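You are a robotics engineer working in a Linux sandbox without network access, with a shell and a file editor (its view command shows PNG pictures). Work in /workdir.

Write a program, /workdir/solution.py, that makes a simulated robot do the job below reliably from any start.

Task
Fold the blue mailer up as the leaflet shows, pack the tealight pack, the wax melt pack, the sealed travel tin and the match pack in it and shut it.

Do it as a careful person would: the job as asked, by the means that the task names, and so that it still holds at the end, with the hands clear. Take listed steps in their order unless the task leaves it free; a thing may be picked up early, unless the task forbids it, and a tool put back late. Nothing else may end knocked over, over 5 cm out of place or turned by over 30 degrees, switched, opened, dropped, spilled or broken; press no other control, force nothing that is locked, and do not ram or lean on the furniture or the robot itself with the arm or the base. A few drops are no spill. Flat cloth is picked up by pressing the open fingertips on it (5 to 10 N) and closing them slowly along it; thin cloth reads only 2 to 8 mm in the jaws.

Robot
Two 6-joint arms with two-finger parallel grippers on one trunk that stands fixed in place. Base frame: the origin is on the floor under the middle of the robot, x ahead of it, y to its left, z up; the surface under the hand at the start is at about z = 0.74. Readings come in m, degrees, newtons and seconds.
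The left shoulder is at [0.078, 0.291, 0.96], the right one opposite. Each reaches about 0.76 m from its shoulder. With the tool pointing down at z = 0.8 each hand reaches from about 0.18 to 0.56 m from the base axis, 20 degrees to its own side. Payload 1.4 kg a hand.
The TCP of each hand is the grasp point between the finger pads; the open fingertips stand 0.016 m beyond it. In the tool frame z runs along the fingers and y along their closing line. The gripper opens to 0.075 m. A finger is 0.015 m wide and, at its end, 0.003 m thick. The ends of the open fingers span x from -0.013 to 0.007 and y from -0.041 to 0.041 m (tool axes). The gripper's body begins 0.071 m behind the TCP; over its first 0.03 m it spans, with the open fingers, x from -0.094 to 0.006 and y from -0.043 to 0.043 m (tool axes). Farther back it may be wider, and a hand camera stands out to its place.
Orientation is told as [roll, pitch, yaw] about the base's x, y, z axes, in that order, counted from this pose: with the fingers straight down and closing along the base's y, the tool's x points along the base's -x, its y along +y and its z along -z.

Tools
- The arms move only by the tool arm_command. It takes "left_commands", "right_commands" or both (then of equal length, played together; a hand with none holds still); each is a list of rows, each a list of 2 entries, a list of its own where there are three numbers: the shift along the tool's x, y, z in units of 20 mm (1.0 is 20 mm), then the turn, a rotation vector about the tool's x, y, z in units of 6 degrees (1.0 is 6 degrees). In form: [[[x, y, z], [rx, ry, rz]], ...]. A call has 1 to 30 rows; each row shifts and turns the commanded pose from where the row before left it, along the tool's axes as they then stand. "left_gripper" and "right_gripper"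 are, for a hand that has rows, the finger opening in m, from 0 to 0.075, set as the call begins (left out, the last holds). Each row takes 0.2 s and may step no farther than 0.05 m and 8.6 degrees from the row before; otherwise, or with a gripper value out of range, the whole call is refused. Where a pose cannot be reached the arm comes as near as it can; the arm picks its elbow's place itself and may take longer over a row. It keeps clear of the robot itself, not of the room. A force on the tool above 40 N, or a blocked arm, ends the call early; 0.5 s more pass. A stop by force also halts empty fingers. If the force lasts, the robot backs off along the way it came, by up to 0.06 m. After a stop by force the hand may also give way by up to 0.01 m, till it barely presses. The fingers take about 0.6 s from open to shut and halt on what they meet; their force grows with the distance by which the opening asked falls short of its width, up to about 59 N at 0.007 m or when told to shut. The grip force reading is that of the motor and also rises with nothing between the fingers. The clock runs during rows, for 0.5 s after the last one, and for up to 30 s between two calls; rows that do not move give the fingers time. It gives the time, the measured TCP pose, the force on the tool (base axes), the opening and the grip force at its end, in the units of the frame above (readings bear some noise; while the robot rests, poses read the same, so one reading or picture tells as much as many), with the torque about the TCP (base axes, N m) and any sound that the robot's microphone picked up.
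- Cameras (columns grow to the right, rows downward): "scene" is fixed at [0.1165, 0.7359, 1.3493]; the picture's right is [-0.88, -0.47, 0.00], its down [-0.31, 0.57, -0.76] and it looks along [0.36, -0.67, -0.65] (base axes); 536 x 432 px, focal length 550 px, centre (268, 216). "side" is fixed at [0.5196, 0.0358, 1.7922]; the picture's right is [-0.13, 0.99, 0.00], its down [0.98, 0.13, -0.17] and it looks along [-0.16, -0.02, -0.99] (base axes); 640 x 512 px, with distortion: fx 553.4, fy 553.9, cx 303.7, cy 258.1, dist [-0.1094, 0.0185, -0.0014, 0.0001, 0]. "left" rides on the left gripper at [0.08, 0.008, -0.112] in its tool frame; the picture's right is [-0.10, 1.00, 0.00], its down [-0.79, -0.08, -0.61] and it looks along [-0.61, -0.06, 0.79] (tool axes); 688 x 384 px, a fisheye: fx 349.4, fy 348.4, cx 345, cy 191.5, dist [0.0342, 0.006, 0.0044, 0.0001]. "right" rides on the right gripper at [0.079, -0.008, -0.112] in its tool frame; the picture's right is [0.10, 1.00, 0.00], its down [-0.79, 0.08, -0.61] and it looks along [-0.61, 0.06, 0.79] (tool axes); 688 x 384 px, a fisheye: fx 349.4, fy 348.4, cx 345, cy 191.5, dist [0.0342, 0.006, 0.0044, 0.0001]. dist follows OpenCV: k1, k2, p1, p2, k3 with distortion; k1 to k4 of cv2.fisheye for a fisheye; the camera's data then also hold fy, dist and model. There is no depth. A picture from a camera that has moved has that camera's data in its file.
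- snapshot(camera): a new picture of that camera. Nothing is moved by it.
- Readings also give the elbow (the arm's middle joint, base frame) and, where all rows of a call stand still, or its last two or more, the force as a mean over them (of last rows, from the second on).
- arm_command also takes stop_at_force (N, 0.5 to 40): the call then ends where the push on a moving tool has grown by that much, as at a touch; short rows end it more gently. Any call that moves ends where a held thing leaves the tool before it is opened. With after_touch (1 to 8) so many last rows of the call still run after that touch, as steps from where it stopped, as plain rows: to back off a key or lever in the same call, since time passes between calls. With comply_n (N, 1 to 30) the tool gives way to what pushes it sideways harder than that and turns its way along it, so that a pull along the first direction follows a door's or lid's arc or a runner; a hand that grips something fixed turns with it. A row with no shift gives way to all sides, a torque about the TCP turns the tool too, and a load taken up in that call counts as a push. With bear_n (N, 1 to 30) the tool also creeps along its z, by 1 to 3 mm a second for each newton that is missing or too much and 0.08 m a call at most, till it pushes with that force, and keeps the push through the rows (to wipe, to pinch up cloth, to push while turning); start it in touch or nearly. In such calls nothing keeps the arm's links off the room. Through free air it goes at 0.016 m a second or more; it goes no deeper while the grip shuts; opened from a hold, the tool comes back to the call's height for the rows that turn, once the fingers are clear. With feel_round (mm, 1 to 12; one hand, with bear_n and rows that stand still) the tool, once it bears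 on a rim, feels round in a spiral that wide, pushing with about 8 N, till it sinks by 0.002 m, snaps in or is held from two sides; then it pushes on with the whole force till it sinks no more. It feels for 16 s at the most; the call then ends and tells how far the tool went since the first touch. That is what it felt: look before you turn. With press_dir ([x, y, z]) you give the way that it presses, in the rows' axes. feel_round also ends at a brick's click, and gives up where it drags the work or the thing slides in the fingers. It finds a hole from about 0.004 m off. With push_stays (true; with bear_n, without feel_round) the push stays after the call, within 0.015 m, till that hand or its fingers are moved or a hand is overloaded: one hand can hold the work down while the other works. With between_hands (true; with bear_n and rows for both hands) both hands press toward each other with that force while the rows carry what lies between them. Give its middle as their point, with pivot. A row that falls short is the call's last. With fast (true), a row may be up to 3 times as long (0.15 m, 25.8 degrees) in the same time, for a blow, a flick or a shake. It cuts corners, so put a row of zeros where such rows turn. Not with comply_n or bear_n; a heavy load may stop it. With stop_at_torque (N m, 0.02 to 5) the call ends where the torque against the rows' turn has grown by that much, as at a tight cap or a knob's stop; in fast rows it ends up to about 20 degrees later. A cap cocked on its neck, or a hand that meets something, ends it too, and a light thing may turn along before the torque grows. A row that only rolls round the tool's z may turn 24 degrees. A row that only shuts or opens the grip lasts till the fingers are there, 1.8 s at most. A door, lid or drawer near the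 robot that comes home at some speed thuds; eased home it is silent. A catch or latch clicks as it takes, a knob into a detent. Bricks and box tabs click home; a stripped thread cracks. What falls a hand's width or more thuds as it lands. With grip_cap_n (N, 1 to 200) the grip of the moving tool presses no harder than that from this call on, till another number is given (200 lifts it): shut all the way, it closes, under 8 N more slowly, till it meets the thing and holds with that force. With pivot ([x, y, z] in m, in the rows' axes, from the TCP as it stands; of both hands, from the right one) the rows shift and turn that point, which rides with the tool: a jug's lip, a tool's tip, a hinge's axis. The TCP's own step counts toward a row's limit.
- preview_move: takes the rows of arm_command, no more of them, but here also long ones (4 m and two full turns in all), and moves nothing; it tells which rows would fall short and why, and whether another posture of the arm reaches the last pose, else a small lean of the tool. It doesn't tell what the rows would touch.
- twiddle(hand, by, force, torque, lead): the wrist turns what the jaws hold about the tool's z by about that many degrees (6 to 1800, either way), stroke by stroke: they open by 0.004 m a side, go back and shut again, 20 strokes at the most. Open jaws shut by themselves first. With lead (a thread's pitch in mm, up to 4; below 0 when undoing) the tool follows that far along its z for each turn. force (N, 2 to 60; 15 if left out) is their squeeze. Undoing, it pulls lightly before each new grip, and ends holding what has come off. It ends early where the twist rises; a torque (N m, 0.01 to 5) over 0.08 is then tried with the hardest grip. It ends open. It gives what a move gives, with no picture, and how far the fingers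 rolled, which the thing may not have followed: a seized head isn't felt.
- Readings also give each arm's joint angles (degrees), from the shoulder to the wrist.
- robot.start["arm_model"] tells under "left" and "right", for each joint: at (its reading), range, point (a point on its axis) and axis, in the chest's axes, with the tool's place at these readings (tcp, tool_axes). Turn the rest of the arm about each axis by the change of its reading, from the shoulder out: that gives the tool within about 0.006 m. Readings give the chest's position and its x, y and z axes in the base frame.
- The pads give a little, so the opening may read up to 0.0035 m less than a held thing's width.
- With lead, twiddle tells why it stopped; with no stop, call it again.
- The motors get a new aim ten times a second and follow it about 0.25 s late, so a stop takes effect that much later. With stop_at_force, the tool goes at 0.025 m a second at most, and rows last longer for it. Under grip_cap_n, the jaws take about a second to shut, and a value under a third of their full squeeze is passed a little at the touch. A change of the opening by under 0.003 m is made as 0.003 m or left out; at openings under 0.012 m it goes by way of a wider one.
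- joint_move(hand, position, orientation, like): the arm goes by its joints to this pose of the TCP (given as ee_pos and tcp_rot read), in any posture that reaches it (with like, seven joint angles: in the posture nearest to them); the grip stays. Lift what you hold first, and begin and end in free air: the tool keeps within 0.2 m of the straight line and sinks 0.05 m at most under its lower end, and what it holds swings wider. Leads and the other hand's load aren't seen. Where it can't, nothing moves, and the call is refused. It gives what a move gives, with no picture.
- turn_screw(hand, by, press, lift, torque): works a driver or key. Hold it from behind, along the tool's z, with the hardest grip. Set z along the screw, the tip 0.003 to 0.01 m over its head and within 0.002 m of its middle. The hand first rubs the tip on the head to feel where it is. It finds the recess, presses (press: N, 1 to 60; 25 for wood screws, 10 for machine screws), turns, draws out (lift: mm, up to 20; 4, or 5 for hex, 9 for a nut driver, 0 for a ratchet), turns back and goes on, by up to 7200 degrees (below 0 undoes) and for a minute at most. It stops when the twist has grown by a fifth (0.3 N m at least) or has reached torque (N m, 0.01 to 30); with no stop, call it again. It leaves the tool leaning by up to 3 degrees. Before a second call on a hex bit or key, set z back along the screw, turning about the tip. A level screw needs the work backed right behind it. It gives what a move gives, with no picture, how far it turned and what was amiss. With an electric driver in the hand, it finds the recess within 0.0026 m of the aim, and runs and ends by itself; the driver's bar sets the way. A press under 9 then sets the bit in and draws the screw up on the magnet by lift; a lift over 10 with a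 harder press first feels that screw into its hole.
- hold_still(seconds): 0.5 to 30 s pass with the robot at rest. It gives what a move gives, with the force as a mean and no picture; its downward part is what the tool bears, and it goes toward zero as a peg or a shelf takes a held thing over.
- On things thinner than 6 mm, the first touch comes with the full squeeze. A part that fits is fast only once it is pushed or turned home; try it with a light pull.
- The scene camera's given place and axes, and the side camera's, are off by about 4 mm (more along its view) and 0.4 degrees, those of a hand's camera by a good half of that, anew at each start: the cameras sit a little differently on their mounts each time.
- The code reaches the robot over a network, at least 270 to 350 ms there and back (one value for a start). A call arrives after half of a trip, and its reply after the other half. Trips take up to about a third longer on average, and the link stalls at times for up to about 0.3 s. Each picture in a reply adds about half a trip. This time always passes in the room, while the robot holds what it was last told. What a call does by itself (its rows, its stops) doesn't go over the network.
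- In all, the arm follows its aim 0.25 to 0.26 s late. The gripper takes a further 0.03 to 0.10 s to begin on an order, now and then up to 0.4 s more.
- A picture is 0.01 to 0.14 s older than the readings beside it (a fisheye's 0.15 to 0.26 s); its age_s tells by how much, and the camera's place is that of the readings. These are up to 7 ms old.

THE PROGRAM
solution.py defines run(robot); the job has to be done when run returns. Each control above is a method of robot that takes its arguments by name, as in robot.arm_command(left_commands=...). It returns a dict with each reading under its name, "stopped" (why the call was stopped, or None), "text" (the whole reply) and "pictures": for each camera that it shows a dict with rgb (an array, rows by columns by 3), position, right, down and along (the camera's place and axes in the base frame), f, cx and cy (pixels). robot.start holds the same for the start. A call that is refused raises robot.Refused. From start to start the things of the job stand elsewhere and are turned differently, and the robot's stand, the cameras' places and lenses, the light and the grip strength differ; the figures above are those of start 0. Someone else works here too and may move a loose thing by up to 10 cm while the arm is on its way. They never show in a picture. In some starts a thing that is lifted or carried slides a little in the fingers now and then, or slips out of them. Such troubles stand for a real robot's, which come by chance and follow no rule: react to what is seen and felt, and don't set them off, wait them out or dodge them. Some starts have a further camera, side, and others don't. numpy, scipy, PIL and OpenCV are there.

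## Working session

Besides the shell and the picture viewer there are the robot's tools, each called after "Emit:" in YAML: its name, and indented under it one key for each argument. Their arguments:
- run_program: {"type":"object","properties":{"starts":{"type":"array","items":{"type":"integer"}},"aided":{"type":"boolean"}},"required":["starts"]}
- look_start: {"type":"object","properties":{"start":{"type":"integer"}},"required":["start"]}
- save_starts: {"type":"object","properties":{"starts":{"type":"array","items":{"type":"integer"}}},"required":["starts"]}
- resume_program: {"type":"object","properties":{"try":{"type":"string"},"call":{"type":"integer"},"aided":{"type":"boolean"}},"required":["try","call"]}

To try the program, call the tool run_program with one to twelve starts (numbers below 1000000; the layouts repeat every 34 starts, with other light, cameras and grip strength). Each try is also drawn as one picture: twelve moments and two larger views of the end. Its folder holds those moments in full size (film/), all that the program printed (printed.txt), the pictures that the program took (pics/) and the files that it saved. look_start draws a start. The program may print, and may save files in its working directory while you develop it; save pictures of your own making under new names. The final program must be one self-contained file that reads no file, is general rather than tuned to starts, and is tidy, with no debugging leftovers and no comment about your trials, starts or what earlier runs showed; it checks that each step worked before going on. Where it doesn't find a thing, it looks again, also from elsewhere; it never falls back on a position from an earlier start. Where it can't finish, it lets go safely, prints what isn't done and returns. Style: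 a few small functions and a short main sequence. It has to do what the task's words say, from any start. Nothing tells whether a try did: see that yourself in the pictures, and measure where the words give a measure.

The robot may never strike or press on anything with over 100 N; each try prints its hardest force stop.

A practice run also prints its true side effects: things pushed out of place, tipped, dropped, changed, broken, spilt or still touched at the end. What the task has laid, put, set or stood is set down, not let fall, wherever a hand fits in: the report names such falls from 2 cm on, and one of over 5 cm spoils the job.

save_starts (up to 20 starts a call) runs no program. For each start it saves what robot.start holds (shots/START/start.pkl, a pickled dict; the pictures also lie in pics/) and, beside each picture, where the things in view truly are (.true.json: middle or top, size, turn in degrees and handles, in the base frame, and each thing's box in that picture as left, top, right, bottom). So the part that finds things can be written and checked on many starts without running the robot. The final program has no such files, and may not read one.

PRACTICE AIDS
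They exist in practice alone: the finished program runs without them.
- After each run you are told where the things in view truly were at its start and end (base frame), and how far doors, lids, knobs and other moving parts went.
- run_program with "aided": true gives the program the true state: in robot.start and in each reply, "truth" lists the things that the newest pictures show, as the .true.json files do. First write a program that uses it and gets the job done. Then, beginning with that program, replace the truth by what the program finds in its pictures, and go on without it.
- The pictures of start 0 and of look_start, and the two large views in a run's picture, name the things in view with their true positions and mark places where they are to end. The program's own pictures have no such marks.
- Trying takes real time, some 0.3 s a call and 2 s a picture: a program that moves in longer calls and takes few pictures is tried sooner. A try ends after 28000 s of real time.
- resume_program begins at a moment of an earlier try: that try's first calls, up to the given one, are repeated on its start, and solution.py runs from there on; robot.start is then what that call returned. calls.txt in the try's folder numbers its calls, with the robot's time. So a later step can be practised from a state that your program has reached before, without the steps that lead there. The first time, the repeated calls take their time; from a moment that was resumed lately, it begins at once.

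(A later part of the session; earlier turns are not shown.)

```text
truly, parts that move: blue mailer right outer wall turns from 90 (shut) to 0 (open) degrees: -0 at the start, -0 to 90.6 on the way, 89.6 at the end; blue mailer right wall top turns from 90 (shut) to 0 (open) degrees: 0 at the start, 0 to 99 on the way, 80.5 at the end; blue mailer right inner wall turns from 90 (shut) to 0 (open) degrees: 0 at the start, 0 to 111 on the way, 98.6 at the end; blue mailer right back ear turns from 90 (shut) to 0 (open) degrees: 0 at the start, -54.9 to 171.7 on the way, 89.5 at the end; blue mailer left front ear turns from 90 (shut) to 0 (open) degrees: -0 at the start, -26.7 to 166.1 on the way, 89.5 at the end; blue mailer right front ear turns from 90 (shut) to 0 (open) degrees: -0 at the start, -26.7 to 166 on the way, 89.5 at the end; blue mailer left inner wall turns from 90 (shut) to 0 (open) degrees: 0 at the start, 0 to 110 on the way, 98.9 at the end; blue mailer left wall top turns from 90 (shut) to 0 (open) degrees: 0 at the start, 0 to 99 on the way, 80.3 at the end
retry at 611 c329: the right hand cannot reach that far
retry at 652 c358: the right hand cannot reach that far
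retry at 673 c373: the right hand cannot reach that far
retry at 694 c388: the right hand cannot reach that far
FAILED in pack_items at 708.0 the right hand cannot reach that far

start 7: the program ran to its end; ended at 778 s after 447 calls; force stops 0; side effects: none; picture: runs/066_start7/film.png
truly, at the start (base frame, m): blue mailer middle [0.429, 0.11, 0.741], turned -119.0 degrees; tealight pack middle [0.348, 0.393, 0.749], turned -66.0 degrees; blue mailer inside top [0.433, 0.108, 0.743], turned -119.0 degrees; wax melt pack middle [0.631, 0.334, 0.749], turned -49.0 degrees; sealed travel tin middle [0.519, -0.223, 0.75], turned 86.0 degrees; match pack middle [0.7, -0.176, 0.748], turned -47.0 degrees; blue mailer left front ear middle [0.409, 0.254, 0.741], turned to -0.0 degrees (shut 90.0, open 0.0); blue mailer front wall middle [0.352, 0.153, 0.741], turned to 0.0 degrees (shut 90.0, open 0.0); blue mailer left outer wall middle [0.488, 0.218, 0.741], turned to -0.0 degrees (shut 90.0, open 0.0); blue mailer left wall top middle [0.503, 0.246, 0.741], turned to 0.0 degrees (shut 90.0, open 0.0); blue mailer left inner wall middle [0.519, 0.274, 0.741], turned to 0.0 degrees (shut 90.0, open 0.0); blue mailer left back ear middle [0.561, 0.171, 0.741], turned to 0.0 degrees (shut 90.0, open 0.0); blue mailer right front ear middle [0.297, 0.05, 0.741], turned to -0.0 degrees (shut 90.0, open 0.0); blue votive cup middle [0.44, -0.46, 0.766], turned -90.0 degrees; blue mailer back wall middle [0.506, 0.068, 0.741], turned to -0.0 degrees (shut 90.0, open 0.0); blue mailer right outer wall middle [0.37, 0.003, 0.741], turned to -0.0 degrees (shut 90.0, open 0.0)
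truly, at the end (base frame, m): blue mailer middle [0.407, -0.004, 0.741], turned -89.0 degrees; tealight pack middle [0.44, 0.016, 0.752], turned -94.0 degrees; blue mailer inside top [0.411, -0.004, 0.743], turned -89.0 degrees; wax melt pack middle [0.387, 0.027, 0.752], turned -97.0 degrees; sealed travel tin middle [0.431, -0.001, 0.772], turned 134.0 degrees; match pack middle [0.7, -0.176, 0.748], turned -47.0 degrees; blue votive cup middle [0.44, -0.46, 0.766], turned -90.0 degrees; blue mailer right wall top middle [0.408, -0.094, 0.8], turned to 80.1 degrees (shut 90.0, open 0.0); blue mailer right lid wing middle [0.465, -0.107, 0.858], turned to 1.4 degrees (shut 90.0, open 0.0); blue mailer left lid wing middle [0.463, 0.1, 0.858], turned to 0.0 degrees (shut 90.0, open 0.0); blue mailer left wall top middle [0.406, 0.086, 0.8], turned to 80.5 degrees (shut 90.0, open 0.0); blue mailer right outer wall middle [0.408, -0.097, 0.771], turned to 89.6 degrees (shut 90.0, open 0.0); blue mailer right inner wall middle [0.408, -0.09, 0.772], turned to 99.1 degrees (shut 90.0, open 0.0); blue mailer left outer wall middle [0.406, 0.09, 0.771], turned to 89.6 degrees (shut 90.0, open 0.0); blue mailer left inner wall middle [0.406, 0.083, 0.772], turned to 98.7 degrees (shut 90.0, open 0.0); green votive cup middle [0.44, -0.56, 0.766], turned -90.0 degrees
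truly, parts that move: blue mailer left front ear turns from 90 (shut) to 0 (open) degrees: -0 at the start, -27.9 to 166 on the way, 89.5 at the end; blue mailer front wall turns from 90 (shut) to 0 (open) degrees: 0 at the start, 0 to 146.6 on the way, 89.8 at the end; blue mailer left outer wall turns from 90 (shut) to 0 (open) degrees: -0 at the start, -0 to 90.6 on the way, 89.6 at the end; blue mailer left wall top turns from 90 (shut) to 0 (open) degrees: 0 at the start, 0 to 99 on the way, 80.5 at the end; blue mailer left inner wall turns from 90 (shut) to 0 (open) degrees: 0 at the start, 0 to 110 on the way, 98.7 at the end; blue mailer left back ear turns from 90 (shut) to 0 (open) degrees: 0 at the start, -26.7 to 172 on the way, 89.5 at the end; blue mailer right front ear turns from 90 (shut) to 0 (open) degrees: -0 at the start, -27.9 to 167.2 on the way, 89.5 at the end; blue mailer back wall turns from 90 (shut) to 0 (open) degrees: -0 at the start, -0 to 145.9 on the way, 89.4 at the end
retry at 684 c378: the sealed travel tin catches on a wall
retry at 731 c410: the sealed travel tin does not get into the mailer
retry at 755 c426: the sealed travel tin does not get into the mailer
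retry at 771 c439: the sealed travel tin does not get into the mailer
FAILED in pack_items at 776.8 the sealed travel tin does not get into the mailer

start 5: the program ran to its end; ended at 944 s after 543 calls; force stops 0; side effects: none; picture: runs/066_start5/film.png
truly, at the start (base frame, m): blue mailer middle [0.448, 0.083, 0.741], turned -98.0 degrees; tealight pack middle [0.516, 0.393, 0.749], turned -166.0 degrees; blue mailer inside top [0.452, 0.082, 0.743], turned -98.0 degrees; wax melt pack middle [0.364, 0.372, 0.749], turned -122.0 degrees; sealed travel tin middle [0.518, -0.334, 0.75], turned -115.0 degrees; match pack middle [0.423, -0.184, 0.748], turned 142.0 degrees; blue mailer left front ear middle [0.378, 0.21, 0.741], turned to -0.0 degrees (shut 90.0, open 0.0); blue mailer front wall middle [0.361, 0.095, 0.741], turned to 0.0 degrees (shut 90.0, open 0.0); blue mailer left outer wall middle [0.465, 0.204, 0.741], turned to -0.0 degrees (shut 90.0, open 0.0); blue mailer left wall top middle [0.469, 0.236, 0.741], turned to 0.0 degrees (shut 90.0, open 0.0); blue mailer left inner wall middle [0.473, 0.268, 0.741], turned to 0.0 degrees (shut 90.0, open 0.0); blue votive cup middle [0.44, -0.46, 0.766], turned -90.0 degrees; blue mailer left back ear middle [0.55, 0.186, 0.741], turned to 0.0 degrees (shut 90.0, open 0.0); blue mailer right front ear middle [0.347, -0.02, 0.741], turned to -0.0 degrees (shut 90.0, open 0.0); green votive cup middle [0.44, -0.56, 0.766], turned -90.0 degrees; blue mailer back wall middle [0.536, 0.071, 0.741], turned to -0.0 degrees (shut 90.0, open 0.0)
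truly, at the end (base frame, m): blue votive cup middle [0.44, -0.46, 0.766], turned -90.0 degrees; blue mailer left wall top middle [0.446, 0.098, 0.8], turned to 80.0 degrees (shut 90.0, open 0.0); blue mailer right wall top middle [0.426, -0.082, 0.8], turned to 81.5 degrees (shut 90.0, open 0.0); blue mailer left outer wall middle [0.446, 0.101, 0.771], turned to 89.6 degrees (shut 90.0, open 0.0); blue mailer left inner wall middle [0.446, 0.094, 0.772], turned to 99.2 degrees (shut 90.0, open 0.0); blue mailer right outer wall middle [0.426, -0.085, 0.771], turned to 89.6 degrees (shut 90.0, open 0.0); green votive cup middle [0.44, -0.56, 0.766], turned -90.0 degrees; blue mailer right inner wall middle [0.427, -0.078, 0.772], turned to 97.7 degrees (shut 90.0, open 0.0); blue mailer right lid wing middle [0.428, -0.073, 0.776], turned to 91.0 degrees (shut 90.0, open 0.0); white votive cup middle [0.54, -0.46, 0.766], turned -90.0 degrees; blue mailer front wall middle [0.377, 0.014, 0.77], turned to 89.5 degrees (shut 90.0, open 0.0); blue mailer tuck flap middle [0.38, 0.014, 0.769], turned to 88.0 degrees (shut 90.0, open 0.0); blue mailer lid middle [0.437, 0.008, 0.797], turned to 91.5 degrees (shut 90.0, open 0.0); red votive cup middle [0.54, -0.56, 0.766], turned -90.0 degrees; blue mailer back wall middle [0.494, 0.002, 0.771], turned to 90.8 degrees (shut 90.0, open 0.0)
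truly, parts that move: blue mailer left front ear turns from 90 (shut) to 0 (open) degrees: -0 at the start, -24.6 to 166.6 on the way, 89.5 at the end; blue mailer front wall turns from 90 (shut) to 0 (open) degrees: 0 at the start, 0 to 145.4 on the way, 89.5 at the end; blue mailer left outer wall turns from 90 (shut) to 0 (open) degrees: -0 at the start, -0 to 90.6 on the way, 89.6 at the end; blue mailer left wall top turns from 90 (shut) to 0 (open) degrees: 0 at the start, 0 to 99 on the way, 80 at the end; blue mailer left inner wall turns from 90 (shut) to 0 (open) degrees: 0 at the start, 0 to 110.2 on the way, 99.2 at the end; blue mailer left back ear turns from 90 (shut) to 0 (open) degrees: 0 at the start, -28.1 to 172 on the way, 89.5 at the end; blue mailer right front ear turns from 90 (shut) to 0 (open) degrees: -0 at the start, -24.6 to 166.3 on the way, 89.5 at the end; blue mailer back wall turns from 90 (shut) to 0 (open) degrees: -0 at the start, -0 to 147 on the way, 90.8 at the end
retry at 861 c498: the lid does not stay shut
END 939.8

start 1: the program ran to its end; ended at 1108 s after 643 calls; force stops 0; side effects: none; picture: runs/066_start1/film.png
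truly, at the start (base frame, m): blue mailer middle [0.404, 0.16, 0.741], turned 165.0 degrees; tealight pack middle [0.368, 0.424, 0.749], turned -6.0 degrees; blue mailer inside top [0.403, 0.156, 0.743], turned 165.0 degrees; wax melt pack middle [0.461, 0.346, 0.749], turned -92.0 degrees; sealed travel tin middle [0.395, -0.284, 0.75], turned 174.0 degrees; match pack middle [0.491, -0.186, 0.748], turned -36.0 degrees; blue mailer right front ear middle [0.315, 0.274, 0.741], turned to -0.0 degrees (shut 90.0, open 0.0); blue mailer front wall middle [0.427, 0.245, 0.741], turned to 0.0 degrees (shut 90.0, open 0.0); blue mailer right outer wall middle [0.286, 0.192, 0.741], turned to -0.0 degrees (shut 90.0, open 0.0); blue mailer right lid wing middle [0.258, 0.018, 0.741], turned to 0.0 degrees (shut 90.0, open 0.0); blue mailer right wall top middle [0.255, 0.201, 0.741], turned to 0.0 degrees (shut 90.0, open 0.0); blue mailer lid middle [0.358, -0.008, 0.741], turned to -0.0 degrees (shut 90.0, open 0.0); blue mailer tuck flap middle [0.337, -0.088, 0.741], turned to -0.0 degrees (shut 90.0, open 0.0); blue mailer right inner wall middle [0.224, 0.209, 0.741], turned to 0.0 degrees (shut 90.0, open 0.0); blue mailer left front ear middle [0.539, 0.213, 0.741], turned to -0.0 degrees (shut 90.0, open 0.0); blue mailer right back ear middle [0.27, 0.107, 0.741], turned to 0.0 degrees (shut 90.0, open 0.0)
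truly, at the end (base frame, m): blue mailer middle [0.281, 0.003, 0.741], turned -92.0 degrees; tealight pack middle [0.314, 0.034, 0.752], turned -96.0 degrees; blue mailer inside top [0.285, 0.003, 0.743], turned -92.0 degrees; wax melt pack middle [0.261, 0.035, 0.752], turned -96.0 degrees; sealed travel tin middle [0.311, -0.053, 0.753], turned -137.0 degrees; match pack middle [0.25, -0.047, 0.751], turned 90.0 degrees; blue votive cup middle [0.34, -0.46, 0.766], turned -90.0 degrees; blue mailer left lid wing middle [0.298, 0.085, 0.841], turned to 89.3 degrees (shut 90.0, open 0.0); blue mailer left wall top middle [0.285, 0.093, 0.8], turned to 80.4 degrees (shut 90.0, open 0.0); blue mailer right lid wing middle [0.291, -0.079, 0.841], turned to 91.7 degrees (shut 90.0, open 0.0); white votive cup middle [0.44, -0.46, 0.766], turned -90.0 degrees; blue mailer right wall top middle [0.278, -0.087, 0.8], turned to 82.7 degrees (shut 90.0, open 0.0); blue mailer left outer wall middle [0.285, 0.097, 0.771], turned to 89.6 degrees (shut 90.0, open 0.0); blue mailer left front ear middle [0.252, 0.095, 0.769], turned to 89.5 degrees (shut 90.0, open 0.0); blue mailer left inner wall middle [0.285, 0.09, 0.772], turned to 98.8 degrees (shut 90.0, open 0.0); blue mailer right outer wall middle [0.277, -0.09, 0.771], turned to 89.6 degrees (shut 90.0, open 0.0)
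truly, parts that move: blue mailer right front ear turns from 90 (shut) to 0 (open) degrees: -0 at the start, -29.9 to 166.1 on the way, 89.5 at the end; blue mailer front wall turns from 90 (shut) to 0 (open) degrees: 0 at the start, 0 to 147.6 on the way, 89.5 at the end; blue mailer right outer wall turns from 90 (shut) to 0 (open) degrees: -0 at the start, -0 to 90.6 on the way, 89.6 at the end; blue mailer right lid wing turns from 90 (shut) to 0 (open) degrees: 0 at the start, 0 to 172 on the way, 91.7 at the end; blue mailer right wall top turns from 90 (shut) to 0 (open) degrees: 0 at the start, 0 to 98.7 on the way, 82.7 at the end; blue mailer lid turns from 90 (shut) to 0 (open) degrees: -0 at the start, -20.1 to 72.9 on the way, 28.4 at the end; blue mailer tuck flap turns from 90 (shut) to 0 (open) degrees: -0 at the start, -0.2 to 130.2 on the way, 62.2 at the end; blue mailer right inner wall turns from 90 (shut) to 0 (open) degrees: 0 at the start, 0 to 111.7 on the way, 96.6 at the end
retry at 927 c535: the lid does not stay shut
retry at 995 c574: the lid does not stay shut
retry at 1066 c614: the lid does not stay shut
retry at 1086 c629: a hand could not get to its place
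FAILED in shut_lid at 1106.7 a hand could not get to its place

start 4: the program ran to its end; ended at 880 s after 492 calls; force stops 0; side effects: none; picture: runs/066_start4/film.png
truly, at the start (base frame, m): blue mailer middle [0.426, 0.05, 0.741], turned -88.0 degrees; tealight pack middle [0.369, 0.321, 0.749], turned 16.0 degrees; blue mailer inside top [0.43, 0.05, 0.743], turned -88.0 degrees; wax melt pack middle [0.477, 0.34, 0.749], turned -47.0 degrees; sealed travel tin middle [0.514, -0.243, 0.75], turned -172.0 degrees; match pack middle [0.483, -0.314, 0.748], turned -15.0 degrees; blue mailer right front ear middle [0.343, -0.069, 0.741], turned to -0.0 degrees (shut 90.0, open 0.0); blue mailer left front ear middle [0.335, 0.163, 0.741], turned to -0.0 degrees (shut 90.0, open 0.0); blue mailer right inner wall middle [0.433, -0.137, 0.741], turned to 0.0 degrees (shut 90.0, open 0.0); blue mailer right wall top middle [0.432, -0.105, 0.741], turned to 0.0 degrees (shut 90.0, open 0.0); blue mailer right outer wall middle [0.43, -0.072, 0.741], turned to -0.0 degrees (shut 90.0, open 0.0); blue mailer front wall middle [0.338, 0.047, 0.741], turned to 0.0 degrees (shut 90.0, open 0.0); blue mailer left outer wall middle [0.421, 0.172, 0.741], turned to -0.0 degrees (shut 90.0, open 0.0); blue mailer left wall top middle [0.42, 0.205, 0.741], turned to 0.0 degrees (shut 90.0, open 0.0); blue mailer left inner wall middle [0.419, 0.237, 0.741], turned to 0.0 degrees (shut 90.0, open 0.0); blue mailer right back ear middle [0.517, -0.063, 0.741], turned to 0.0 degrees (shut 90.0, open 0.0)
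truly, at the end (base frame, m): blue mailer middle [0.4, 0.01, 0.741], turned -91.0 degrees; blue votive cup middle [0.39, -0.51, 0.766], turned -90.0 degrees; blue mailer left wall top middle [0.402, 0.1, 0.8], turned to 80.0 degrees (shut 90.0, open 0.0); blue mailer left outer wall middle [0.402, 0.104, 0.771], turned to 89.6 degrees (shut 90.0, open 0.0); blue mailer right wall top middle [0.399, -0.08, 0.8], turned to 80.3 degrees (shut 90.0, open 0.0); blue mailer left inner wall middle [0.402, 0.097, 0.772], turned to 99.2 degrees (shut 90.0, open 0.0); blue mailer right outer wall middle [0.399, -0.083, 0.771], turned to 89.6 degrees (shut 90.0, open 0.0); blue mailer right inner wall middle [0.399, -0.076, 0.772], turned to 98.9 degrees (shut 90.0, open 0.0); white votive cup middle [0.49, -0.51, 0.766], turned -90.0 degrees; green votive cup middle [0.39, -0.61, 0.766], turned -90.0 degrees; blue mailer front wall middle [0.341, 0.011, 0.77], turned to 89.1 degrees (shut 90.0, open 0.0); blue mailer lid middle [0.401, 0.01, 0.797], turned to 91.0 degrees (shut 90.0, open 0.0); red votive cup middle [0.49, -0.61, 0.766], turned -90.0 degrees; blue mailer back wall middle [0.459, 0.009, 0.771], turned to 91.3 degrees (shut 90.0, open 0.0)
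truly, parts that move: blue mailer right front ear turns from 90 (shut) to 0 (open) degrees: -0 at the start, -27.3 to 166.5 on the way, 89.5 at the end; blue mailer left front ear turns from 90 (shut) to 0 (open) degrees: -0 at the start, -27.3 to 166.8 on the way, 89.5 at the end; blue mailer right inner wall turns from 90 (shut) to 0 (open) degrees: 0 at the start, 0 to 110.6 on the way, 98.9 at the end; blue mailer right wall top turns from 90 (shut) to 0 (open) degrees: 0 at the start, 0 to 99.1 on the way, 80.3 at the end; blue mailer right outer wall turns from 90 (shut) to 0 (open) degrees: -0 at the start, -0 to 90.6 on the way, 89.6 at the end; blue mailer front wall turns from 90 (shut) to 0 (open) degrees: 0 at the start, 0 to 146.4 on the way, 89.1 at the end; blue mailer left outer wall turns from 90 (shut) to 0 (open) degrees: -0 at the start, -0 to 90.6 on the way, 89.6 at the end; blue mailer left wall top turns from 90 (shut) to 0 (open) degrees: 0 at the start, 0 to 99 on the way, 80 at the end
END 875.0

start 6: the program ran to its end; ended at 1164 s after 652 calls; force stops 0; side effects: none; picture: runs/066_start6/film.png
truly, at the start (base frame, m): blue mailer middle [0.387, 0.045, 0.741], turned 32.0 degrees; tealight pack middle [0.316, 0.408, 0.749], turned -76.0 degrees; blue mailer inside top [0.385, 0.049, 0.743], turned 32.0 degrees; wax melt pack middle [0.457, 0.42, 0.749], turned 178.0 degrees; sealed travel tin middle [0.224, -0.147, 0.75], turned 100.0 degrees; match pack middle [0.429, -0.24, 0.748], turned -46.0 degrees; blue mailer lid middle [0.295, 0.194, 0.741], turned to -0.0 degrees (shut 90.0, open 0.0); blue mailer tuck flap middle [0.252, 0.264, 0.741], turned to -0.0 degrees (shut 90.0, open 0.0);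 blue mailer left wall top middle [0.256, -0.036, 0.741], turned to 0.0 degrees (shut 90.0, open 0.0); blue mailer right lid wing middle [0.382, 0.249, 0.741], turned to 0.0 degrees (shut 90.0, open 0.0); blue mailer left inner wall middle [0.229, -0.053, 0.741], turned to 0.0 degrees (shut 90.0, open 0.0); blue mailer left outer wall middle [0.283, -0.019, 0.741], turned to -0.0 degrees (shut 90.0, open 0.0); blue mailer left front ear middle [0.334, -0.089, 0.741], turned to -0.0 degrees (shut 90.0, open 0.0); blue mailer left back ear middle [0.243, 0.058, 0.741], turned to 0.0 degrees (shut 90.0, open 0.0); blue mailer back wall middle [0.341, 0.12, 0.741], turned to -0.0 degrees (shut 90.0, open 0.0); blue mailer right back ear middle [0.44, 0.18, 0.741], turned to 0.0 degrees (shut 90.0, open 0.0)
truly, at the end (base frame, m): blue mailer middle [0.45, -0.039, 0.741], turned -70.0 degrees; tealight pack middle [0.464, 0.006, 0.752], turned -71.0 degrees; blue mailer inside top [0.454, -0.038, 0.743], turned -70.0 degrees; wax melt pack middle [0.412, -0.012, 0.752], turned 111.0 degrees; sealed travel tin middle [0.489, -0.069, 0.753], turned -172.0 degrees; match pack middle [0.439, -0.081, 0.751], turned 110.0 degrees; blue votive cup middle [0.29, -0.41, 0.766], turned -90.0 degrees; white votive cup middle [0.39, -0.41, 0.766], turned -90.0 degrees; green votive cup middle [0.29, -0.51, 0.766], turned -90.0 degrees; red votive cup middle [0.39, -0.51, 0.766], turned -90.0 degrees; blue mailer right wall top middle [0.481, -0.124, 0.8], turned to 80.6 degrees (shut 90.0, open 0.0); blue mailer right outer wall middle [0.482, -0.127, 0.771], turned to 89.6 degrees (shut 90.0, open 0.0); blue mailer right inner wall middle [0.48, -0.12, 0.772], turned to 98.6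 degrees (shut 90.0, open 0.0); blue mailer front wall middle [0.395, -0.059, 0.77], turned to 90.1 degrees (shut 90.0, open 0.0); blue mailer right lid wing middle [0.515, -0.1, 0.859], turned to 96.4 degrees (shut 90.0, open 0.0); blue mailer left lid wing middle [0.459, 0.05, 0.859], turned to 93.2 degrees (shut 90.0, open 0.0)
truly, parts that move: blue mailer lid turns from 90 (shut) to 0 (open) degrees: -0 at the start, -7.5 to 27.7 on the way, -0 at the end; blue mailer tuck flap turns from 90 (shut) to 0 (open) degrees: -0 at the start, -0.3 to 81.3 on the way, 27.9 at the end; blue mailer left wall top turns from 90 (shut) to 0 (open) degrees: 0 at the start, 0 to 97.8 on the way, 80.6 at the end; blue mailer right lid wing turns from 90 (shut) to 0 (open) degrees: 0 at the start, 0 to 172 on the way, 96.4 at the end; blue mailer left inner wall turns from 90 (shut) to 0 (open) degrees: 0 at the start, 0 to 111.6 on the way, 98.6 at the end; blue mailer left outer wall turns from 90 (shut) to 0 (open) degrees: -0 at the start, -0 to 90.6 on the way, 89.6 at the end; blue mailer left front ear turns from 90 (shut) to 0 (open) degrees: -0 at the start, -28.6 to 166.5 on the way, 89.5 at the end; blue mailer left back ear turns from 90 (shut) to 0 (open) degrees: 0 at the start, -27.9 to 172 on the way, 89.5 at the end
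retry at 886 c478: a flap of the lid does not stay folded
retry at 945 c518: the right hand cannot reach that far
retry at 1074 c598: the left hand cannot reach that far
retry at 1136 c638: the right hand cannot reach that far
FAILED in fold_flaps at 1161.7 the right hand cannot reach that far

start 8: the program ran to its end; ended at 809 s after 459 calls; force stops 0; side effects: sp matches broken; picture: runs/066_start8/film.png
truly, at the start (base frame, m): blue mailer middle [0.379, 0.016, 0.741], turned 151.0 degrees; tealight pack middle [0.56, 0.225, 0.749], turned 84.0 degrees; blue mailer inside top [0.377, 0.013, 0.743], turned 151.0 degrees; wax melt pack middle [0.478, 0.338, 0.749], turned 137.0 degrees; sealed travel tin middle [0.572, -0.278, 0.75], turned 31.0 degrees; match pack middle [0.321, -0.416, 0.748], turned 123.0 degrees; blue mailer right front ear middle [0.32, 0.149, 0.741], turned to -0.0 degrees (shut 90.0, open 0.0); blue mailer left lid wing middle [0.382, -0.187, 0.741], turned to 0.0 degrees (shut 90.0, open 0.0); blue mailer right outer wall middle [0.272, 0.077, 0.741], turned to -0.0 degrees (shut 90.0, open 0.0); blue mailer right wall top middle [0.244, 0.092, 0.741], turned to -0.0 degrees (shut 90.0, open 0.0); blue mailer lid middle [0.293, -0.136, 0.741], turned to -0.0 degrees (shut 90.0, open 0.0); blue mailer right inner wall middle [0.216, 0.108, 0.741], turned to -0.0 degrees (shut 90.0, open 0.0); blue mailer left back ear middle [0.437, -0.116, 0.741], turned to 0.0 degrees (shut 90.0, open 0.0); blue mailer tuck flap middle [0.252, -0.208, 0.741], turned to -0.0 degrees (shut 90.0, open 0.0); blue mailer back wall middle [0.335, -0.06, 0.741], turned to -0.0 degrees (shut 90.0, open 0.0); blue mailer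 front wall middle [0.422, 0.093, 0.741], turned to 0.0 degrees (shut 90.0, open 0.0)
truly, at the end (base frame, m): blue mailer middle [0.392, -0.003, 0.741], turned -88.0 degrees; tealight pack middle [0.423, 0.022, 0.752], turned 86.0 degrees; blue mailer inside top [0.396, -0.003, 0.743], turned -88.0 degrees; wax melt pack middle [0.37, 0.03, 0.752], turned 83.0 degrees; sealed travel tin middle [0.415, -0.044, 0.753], turned 79.0 degrees; match pack middle [0.399, -0.002, 0.772], turned -88.0 degrees; blue mailer left lid wing middle [0.448, 0.102, 0.858], turned to 0.1 degrees (shut 90.0, open 0.0); blue mailer right wall top middle [0.394, -0.093, 0.8], turned to 80.3 degrees (shut 90.0, open 0.0); blue mailer right lid wing middle [0.454, -0.105, 0.858], turned to 1.3 degrees (shut 90.0, open 0.0); blue mailer left wall top middle [0.389, 0.087, 0.8], turned to 80.1 degrees (shut 90.0, open 0.0); blue votive cup middle [0.39, -0.56, 0.766], turned -90.0 degrees; blue mailer right outer wall middle [0.394, -0.096, 0.771], turned to 89.6 degrees (shut 90.0, open 0.0); blue mailer left outer wall middle [0.389, 0.09, 0.771], turned to 89.6 degrees (shut 90.0, open 0.0); blue mailer right inner wall middle [0.394, -0.089, 0.772], turned to 98.9 degrees (shut 90.0, open 0.0); blue mailer left inner wall middle [0.389, 0.083, 0.772], turned to 99.1 degrees (shut 90.0, open 0.0); white votive cup middle [0.49, -0.56, 0.766], turned -90.0 degrees
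truly, parts that move: blue mailer right front ear turns from 90 (shut) to 0 (open) degrees: -0 at the start, -27.9 to 165.8 on the way, 89.5 at the end; blue mailer left lid wing turns from 90 (shut) to 0 (open) degrees: 0 at the start, 0 to 0.1 on the way, 0.1 at the end; blue mailer right outer wall turns from 90 (shut) to 0 (open) degrees: -0 at the start, -0.6 to 90.6 on the way, 89.6 at the end; blue mailer right wall top turns from 90 (shut) to 0 (open) degrees: -0 at the start, -0 to 98.2 on the way, 80.3 at the end; blue mailer lid turns from 90 (shut) to 0 (open) degrees: -0 at the start, -7.1 to 31.1 on the way, 0.4 at the end; blue mailer right inner wall turns from 90 (shut) to 0 (open) degrees: -0 at the start, -0 to 111.6 on the way, 98.9 at the end; blue mailer left back ear turns from 90 (shut) to 0 (open) degrees: 0 at the start, -27.9 to 172 on the way, 89.5 at the end; blue mailer tuck flap turns from 90 (shut) to 0 (open) degrees: -0 at the start, -0 to 6.3 on the way, -0 at the end
retry at 692 c379: the match pack catches on a wall
retry at 768 c425: the match pack does not get into the mailer
retry at 784 c438: the match pack does not get into the mailer
retry at 801 c451: the match pack does not get into the mailer
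FAILED in pack_items at 807.2 the match pack does not get into the mailer

start 11: the program ran to its end; ended at 1168 s after 681 calls; force stops 0; side effects: none; picture: runs/066_start11/film.png
truly, at the start (base frame, m): blue mailer middle [0.422, -0.116, 0.741], turned -1.0 degrees; tealight pack middle [0.351, 0.283, 0.749], turned 172.0 degrees; blue mailer inside top [0.422, -0.112, 0.743], turned -1.0 degrees; wax melt pack middle [0.283, 0.164, 0.749], turned -119.0 degrees; sealed travel tin middle [0.34, -0.34, 0.75], turned 129.0 degrees; match pack middle [0.246, -0.329, 0.748], turned 150.0 degrees; blue mailer left lid wing middle [0.321, 0.06, 0.741], turned to 0.0 degrees (shut 90.0, open 0.0); blue mailer left back ear middle [0.307, -0.028, 0.741], turned to 0.0 degrees (shut 90.0, open 0.0); blue mailer left front ear middle [0.305, -0.202, 0.741], turned to -0.0 degrees (shut 90.0, open 0.0); blue mailer front wall middle [0.421, -0.204, 0.741], turned to 0.0 degrees (shut 90.0, open 0.0); blue mailer left outer wall middle [0.3, -0.115, 0.741], turned to -0.0 degrees (shut 90.0, open 0.0); blue mailer left wall top middle [0.267, -0.115, 0.741], turned to 0.0 degrees (shut 90.0, open 0.0); blue mailer lid middle [0.424, 0.058, 0.741], turned to -0.0 degrees (shut 90.0, open 0.0); blue mailer left inner wall middle [0.236, -0.114, 0.741], turned to 0.0 degrees (shut 90.0, open 0.0); blue mailer back wall middle [0.423, -0.028, 0.741], turned to -0.0 degrees (shut 90.0, open 0.0); blue mailer tuck flap middle [0.425, 0.141, 0.741], turned to -0.0 degrees (shut 90.0, open 0.0)
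truly, at the end (base frame, m): blue mailer middle [0.301, 0.007, 0.741], turned -93.0 degrees; tealight pack middle [0.338, 0.042, 0.752], turned 87.0 degrees; blue mailer inside top [0.305, 0.007, 0.743], turned -93.0 degrees; wax melt pack middle [0.292, 0.052, 0.752], turned -100.0 degrees; sealed travel tin middle [0.33, -0.041, 0.753], turned -171.0 degrees; match pack middle [0.284, -0.032, 0.751], turned -94.0 degrees; blue mailer left lid wing middle [0.317, 0.089, 0.841], turned to 89.5 degrees (shut 90.0, open 0.0); blue mailer left wall top middle [0.305, 0.097, 0.8], turned to 80.2 degrees (shut 90.0, open 0.0); blue mailer right lid wing middle [0.309, -0.075, 0.841], turned to 91.0 degrees (shut 90.0, open 0.0); blue mailer left outer wall middle [0.305, 0.101, 0.771], turned to 89.6 degrees (shut 90.0, open 0.0); blue mailer right wall top middle [0.296, -0.083, 0.8], turned to 83.9 degrees (shut 90.0, open 0.0); blue mailer left front ear middle [0.272, 0.099, 0.769], turned to 89.5 degrees (shut 90.0, open 0.0); blue mailer left inner wall middle [0.305, 0.093, 0.772], turned to 99.0 degrees (shut 90.0, open 0.0); blue mailer right outer wall middle [0.296, -0.086, 0.771], turned to 89.5 degrees (shut 90.0, open 0.0); blue mailer right inner wall middle [0.296, -0.079, 0.772], turned to 95.4 degrees (shut 90.0, open 0.0); blue mailer right back ear middle [0.329, -0.085, 0.769], turned to 89.5 degrees (shut 90.0, open 0.0)
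truly, parts that move: blue mailer left lid wing turns from 90 (shut) to 0 (open) degrees: 0 at the start, 0 to 172 on the way, 89.5 at the end; blue mailer left back ear turns from 90 (shut) to 0 (open) degrees: 0 at the start, -27.9 to 172 on the way, 89.5 at the end; blue mailer left front ear turns from 90 (shut) to 0 (open) degrees: -0 at the start, -28.6 to 165.5 on the way, 89.5 at the end; blue mailer front wall turns from 90 (shut) to 0 (open) degrees: 0 at the start, 0 to 147.3 on the way, 89.5 at the end; blue mailer left outer wall turns from 90 (shut) to 0 (open) degrees: -0 at the start, -1 to 90.6 on the way, 89.6 at the end; blue mailer left wall top turns from 90 (shut) to 0 (open) degrees: 0 at the start, -0.1 to 99.1 on the way, 80.2 at the end; blue mailer lid turns from 90 (shut) to 0 (open) degrees: -0 at the start, -21.2 to 72.7 on the way, 28.4 at the end; blue mailer left inner wall turns from 90 (shut) to 0 (open) degrees: 0 at the start, -0.1 to 111 on the way, 99 at the end
retry at 229 c127: stopped in row 4 (left hand): the arm was blocked (hand on something o
retry at 298 c167: a hand could not get to its place
retry at 777 c429: a hand could not get to its place
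retry at 994 c577: the lid does not stay shut
retry at 1062 c617: the lid does not stay shut
retry at 1130 c656: the lid does not stay shut
retry at 1146 c667: a hand could not get to its place
FAILED in shut_lid at 1166.9 a hand could not get to its place

start 12: the program ran to its end; ended at 931 s after 512 calls; force stops 0; side effects: none; picture: runs/066_start12/film.png
truly, at the start (base frame, m): blue mailer middle [0.402, -0.084, 0.741], turned -104.0 degrees; tealight pack middle [0.554, 0.3, 0.749], turned -154.0 degrees; blue mailer inside top [0.406, -0.085, 0.743], turned -104.0 degrees; wax melt pack middle [0.563, 0.183, 0.749], turned 58.0 degrees; sealed travel tin middle [0.53, -0.317, 0.75], turned 14.0 degrees; match pack middle [0.537, -0.404, 0.748], turned -26.0 degrees; blue mailer right outer wall middle [0.373, -0.204, 0.741], turned to -0.0 degrees (shut 90.0, open 0.0); blue mailer right wall top middle [0.366, -0.235, 0.741], turned to 0.0 degrees (shut 90.0, open 0.0); blue mailer right front ear middle [0.291, -0.177, 0.741], turned to -0.0 degrees (shut 90.0, open 0.0); blue mailer left front ear middle [0.345, 0.049, 0.741], turned to -0.0 degrees (shut 90.0, open 0.0); blue mailer right inner wall middle [0.358, -0.266, 0.741], turned to 0.0 degrees (shut 90.0, open 0.0); blue mailer right back ear middle [0.459, -0.218, 0.741], turned to 0.0 degrees (shut 90.0, open 0.0); blue mailer left wall top middle [0.439, 0.066, 0.741], turned to 0.0 degrees (shut 90.0, open 0.0); blue mailer left inner wall middle [0.446, 0.097, 0.741], turned to 0.0 degrees (shut 90.0, open 0.0); blue mailer left outer wall middle [0.431, 0.035, 0.741], turned to -0.0 degrees (shut 90.0, open 0.0); blue mailer front wall middle [0.317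, -0.064, 0.741], turned to 0.0 degrees (shut 90.0, open 0.0)
truly, at the end (base frame, m): blue mailer middle [0.395, 0.01, 0.741], turned -90.0 degrees; blue mailer left wall top middle [0.395, 0.1, 0.8], turned to 81.2 degrees (shut 90.0, open 0.0); blue mailer left outer wall middle [0.395, 0.104, 0.771], turned to 89.6 degrees (shut 90.0, open 0.0); blue mailer right wall top middle [0.394, -0.08, 0.8], turned to 81.9 degrees (shut 90.0, open 0.0); blue mailer left inner wall middle [0.395, 0.097, 0.772], turned to 98.0 degrees (shut 90.0, open 0.0); blue votive cup middle [0.39, -0.56, 0.766], turned -90.0 degrees; blue mailer right outer wall middle [0.394, -0.083, 0.771], turned to 89.6 degrees (shut 90.0, open 0.0); blue mailer right inner wall middle [0.394, -0.076, 0.772], turned to 97.3 degrees (shut 90.0, open 0.0); blue mailer right lid wing middle [0.394, -0.071, 0.776], turned to 91.1 degrees (shut 90.0, open 0.0); white votive cup middle [0.49, -0.56, 0.766], turned -90.0 degrees; blue mailer front wall middle [0.335, 0.01, 0.77], turned to 89.1 degrees (shut 90.0, open 0.0); blue mailer tuck flap middle [0.338, 0.01, 0.769], turned to 88.6 degrees (shut 90.0, open 0.0); blue mailer lid middle [0.395, 0.01, 0.797], turned to 91.0 degrees (shut 90.0, open 0.0); green votive cup middle [0.39, -0.66, 0.766], turned -90.0 degrees; blue mailer back wall middle [0.453, 0.01, 0.771], turned to 91.3 degrees (shut 90.0, open 0.0); red votive cup middle [0.49, -0.66, 0.766], turned -90.0 degrees
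truly, parts that move: blue mailer right outer wall turns from 90 (shut) to 0 (open) degrees: -0 at the start, -0 to 90.6 on the way, 89.6 at the end; blue mailer right wall top turns from 90 (shut) to 0 (open) degrees: 0 at the start, 0 to 98.7 on the way, 81.9 at the end; blue mailer right front ear turns from 90 (shut) to 0 (open) degrees: -0 at the start, -27.1 to 166.2 on the way, 89.5 at the end; blue mailer left front ear turns from 90 (shut) to 0 (open) degrees: -0 at the start, -27.1 to 165.8 on the way, 89.5 at the end; blue mailer right inner wall turns from 90 (shut) to 0 (open) degrees: 0 at the start, 0 to 111.2 on the way, 97.3 at the end; blue mailer right back ear turns from 90 (shut) to 0 (open) degrees: 0 at the start, -34.2 to 172 on the way, 89.7 at the end; blue mailer left wall top turns from 90 (shut) to 0 (open) degrees: 0 at the start, 0 to 99.1 on the way, 81.2 at the end; blue mailer left inner wall turns from 90 (shut) to 0 (open) degrees: 0 at the start, 0 to 104.6 on the way, 98 at the end
END 925.5

start 13: the program ran to its end; ended at 827 s after 472 calls; force stops 0; side effects: none; picture: runs/066_start13/film.png
truly, at the start (base frame, m): blue mailer middle [0.372, -0.021, 0.741], turned -80.0 degrees; tealight pack middle [0.356, 0.316, 0.749], turned 169.0 degrees; blue mailer inside top [0.376, -0.02, 0.743], turned -80.0 degrees; wax melt pack middle [0.514, 0.309, 0.749], turned 70.0 degrees; sealed travel tin middle [0.486, -0.399, 0.75], turned -78.0 degrees; match pack middle [0.567, -0.309, 0.748], turned -77.0 degrees; blue mailer left outer wall middle [0.352, 0.1, 0.741], turned to -0.0 degrees (shut 90.0, open 0.0); blue mailer left wall top middle [0.346, 0.132, 0.741], turned to 0.0 degrees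 (shut 90.0, open 0.0); blue mailer left inner wall middle [0.341, 0.163, 0.741], turned to 0.0 degrees (shut 90.0, open 0.0); blue mailer left front ear middle [0.267, 0.079, 0.741], turned to -0.0 degrees (shut 90.0, open 0.0); blue mailer left back ear middle [0.438, 0.108, 0.741], turned to 0.0 degrees (shut 90.0, open 0.0); blue mailer front wall middle [0.286, -0.036, 0.741], turned to 0.0 degrees (shut 90.0, open 0.0); blue mailer right front ear middle [0.307, -0.15, 0.741], turned to -0.0 degrees (shut 90.0, open 0.0); blue mailer right outer wall middle [0.393, -0.141, 0.741], turned to -0.0 degrees (shut 90.0, open 0.0); blue mailer back wall middle [0.459, -0.006, 0.741], turned to -0.0 degrees (shut 90.0, open 0.0); blue mailer right wall top middle [0.399, -0.173, 0.741], turned to 0.0 degrees (shut 90.0, open 0.0)
truly, at the end (base frame, m): blue votive cup middle [0.39, -0.51, 0.766], turned -90.0 degrees; blue mailer left wall top middle [0.413, 0.097, 0.8], turned to 80.2 degrees (shut 90.0, open 0.0); blue mailer right wall top middle [0.405, -0.083, 0.8], turned to 80.7 degrees (shut 90.0, open 0.0); blue mailer left outer wall middle [0.413, 0.1, 0.771], turned to 89.6 degrees (shut 90.0, open 0.0); blue mailer left inner wall middle [0.413, 0.093, 0.772], turned to 98.9 degrees (shut 90.0, open 0.0); blue mailer right outer wall middle [0.405, -0.087, 0.771], turned to 89.6 degrees (shut 90.0, open 0.0); blue mailer right inner wall middle [0.405, -0.08, 0.772], turned to 98.5 degrees (shut 90.0, open 0.0); blue mailer right lid wing middle [0.406, -0.075, 0.776], turned to 91.1 degrees (shut 90.0, open 0.0); white votive cup middle [0.49, -0.51, 0.766], turned -90.0 degrees; green votive cup middle [0.39, -0.61, 0.766], turned -90.0 degrees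; blue mailer front wall middle [0.35, 0.009, 0.77], turned to 89.4 degrees (shut 90.0, open 0.0); blue mailer tuck flap middle [0.353, 0.009, 0.769], turned to 88.2 degrees (shut 90.0, open 0.0); blue mailer lid middle [0.41, 0.007, 0.797], turned to 91.3 degrees (shut 90.0, open 0.0); red votive cup middle [0.49, -0.61, 0.766], turned -90.0 degrees; blue mailer back wall middle [0.467, 0.004, 0.771], turned to 91.0 degrees (shut 90.0, open 0.0)
truly, parts that move: blue mailer left outer wall turns from 90 (shut) to 0 (open) degrees: -0 at the start, -0 to 90.7 on the way, 89.6 at the end; blue mailer left wall top turns from 90 (shut) to 0 (open) degrees: 0 at the start, 0 to 98.9 on the way, 80.2 at the end; blue mailer left inner wall turns from 90 (shut) to 0 (open) degrees: 0 at the start, 0 to 108.4 on the way, 98.9 at the end; blue mailer left front ear turns from 90 (shut) to 0 (open) degrees: -0 at the start, -27.8 to 166.4 on the way, 89.5 at the end; blue mailer left back ear turns from 90 (shut) to 0 (open) degrees: 0 at the start, -39 to 172 on the way, 89.5 at the end; blue mailer front wall turns from 90 (shut) to 0 (open) degrees: 0 at the start, 0 to 146.6 on the way, 89.4 at the end; blue mailer right front ear turns from 90 (shut) to 0 (open) degrees: -0 at the start, -27.8 to 166.6 on the way, 89.6 at the end; blue mailer right outer wall turns from 90 (shut) to 0 (open) degrees: -0 at the start, -0 to 90.6 on the way, 89.6 at the end
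END 822.3
```

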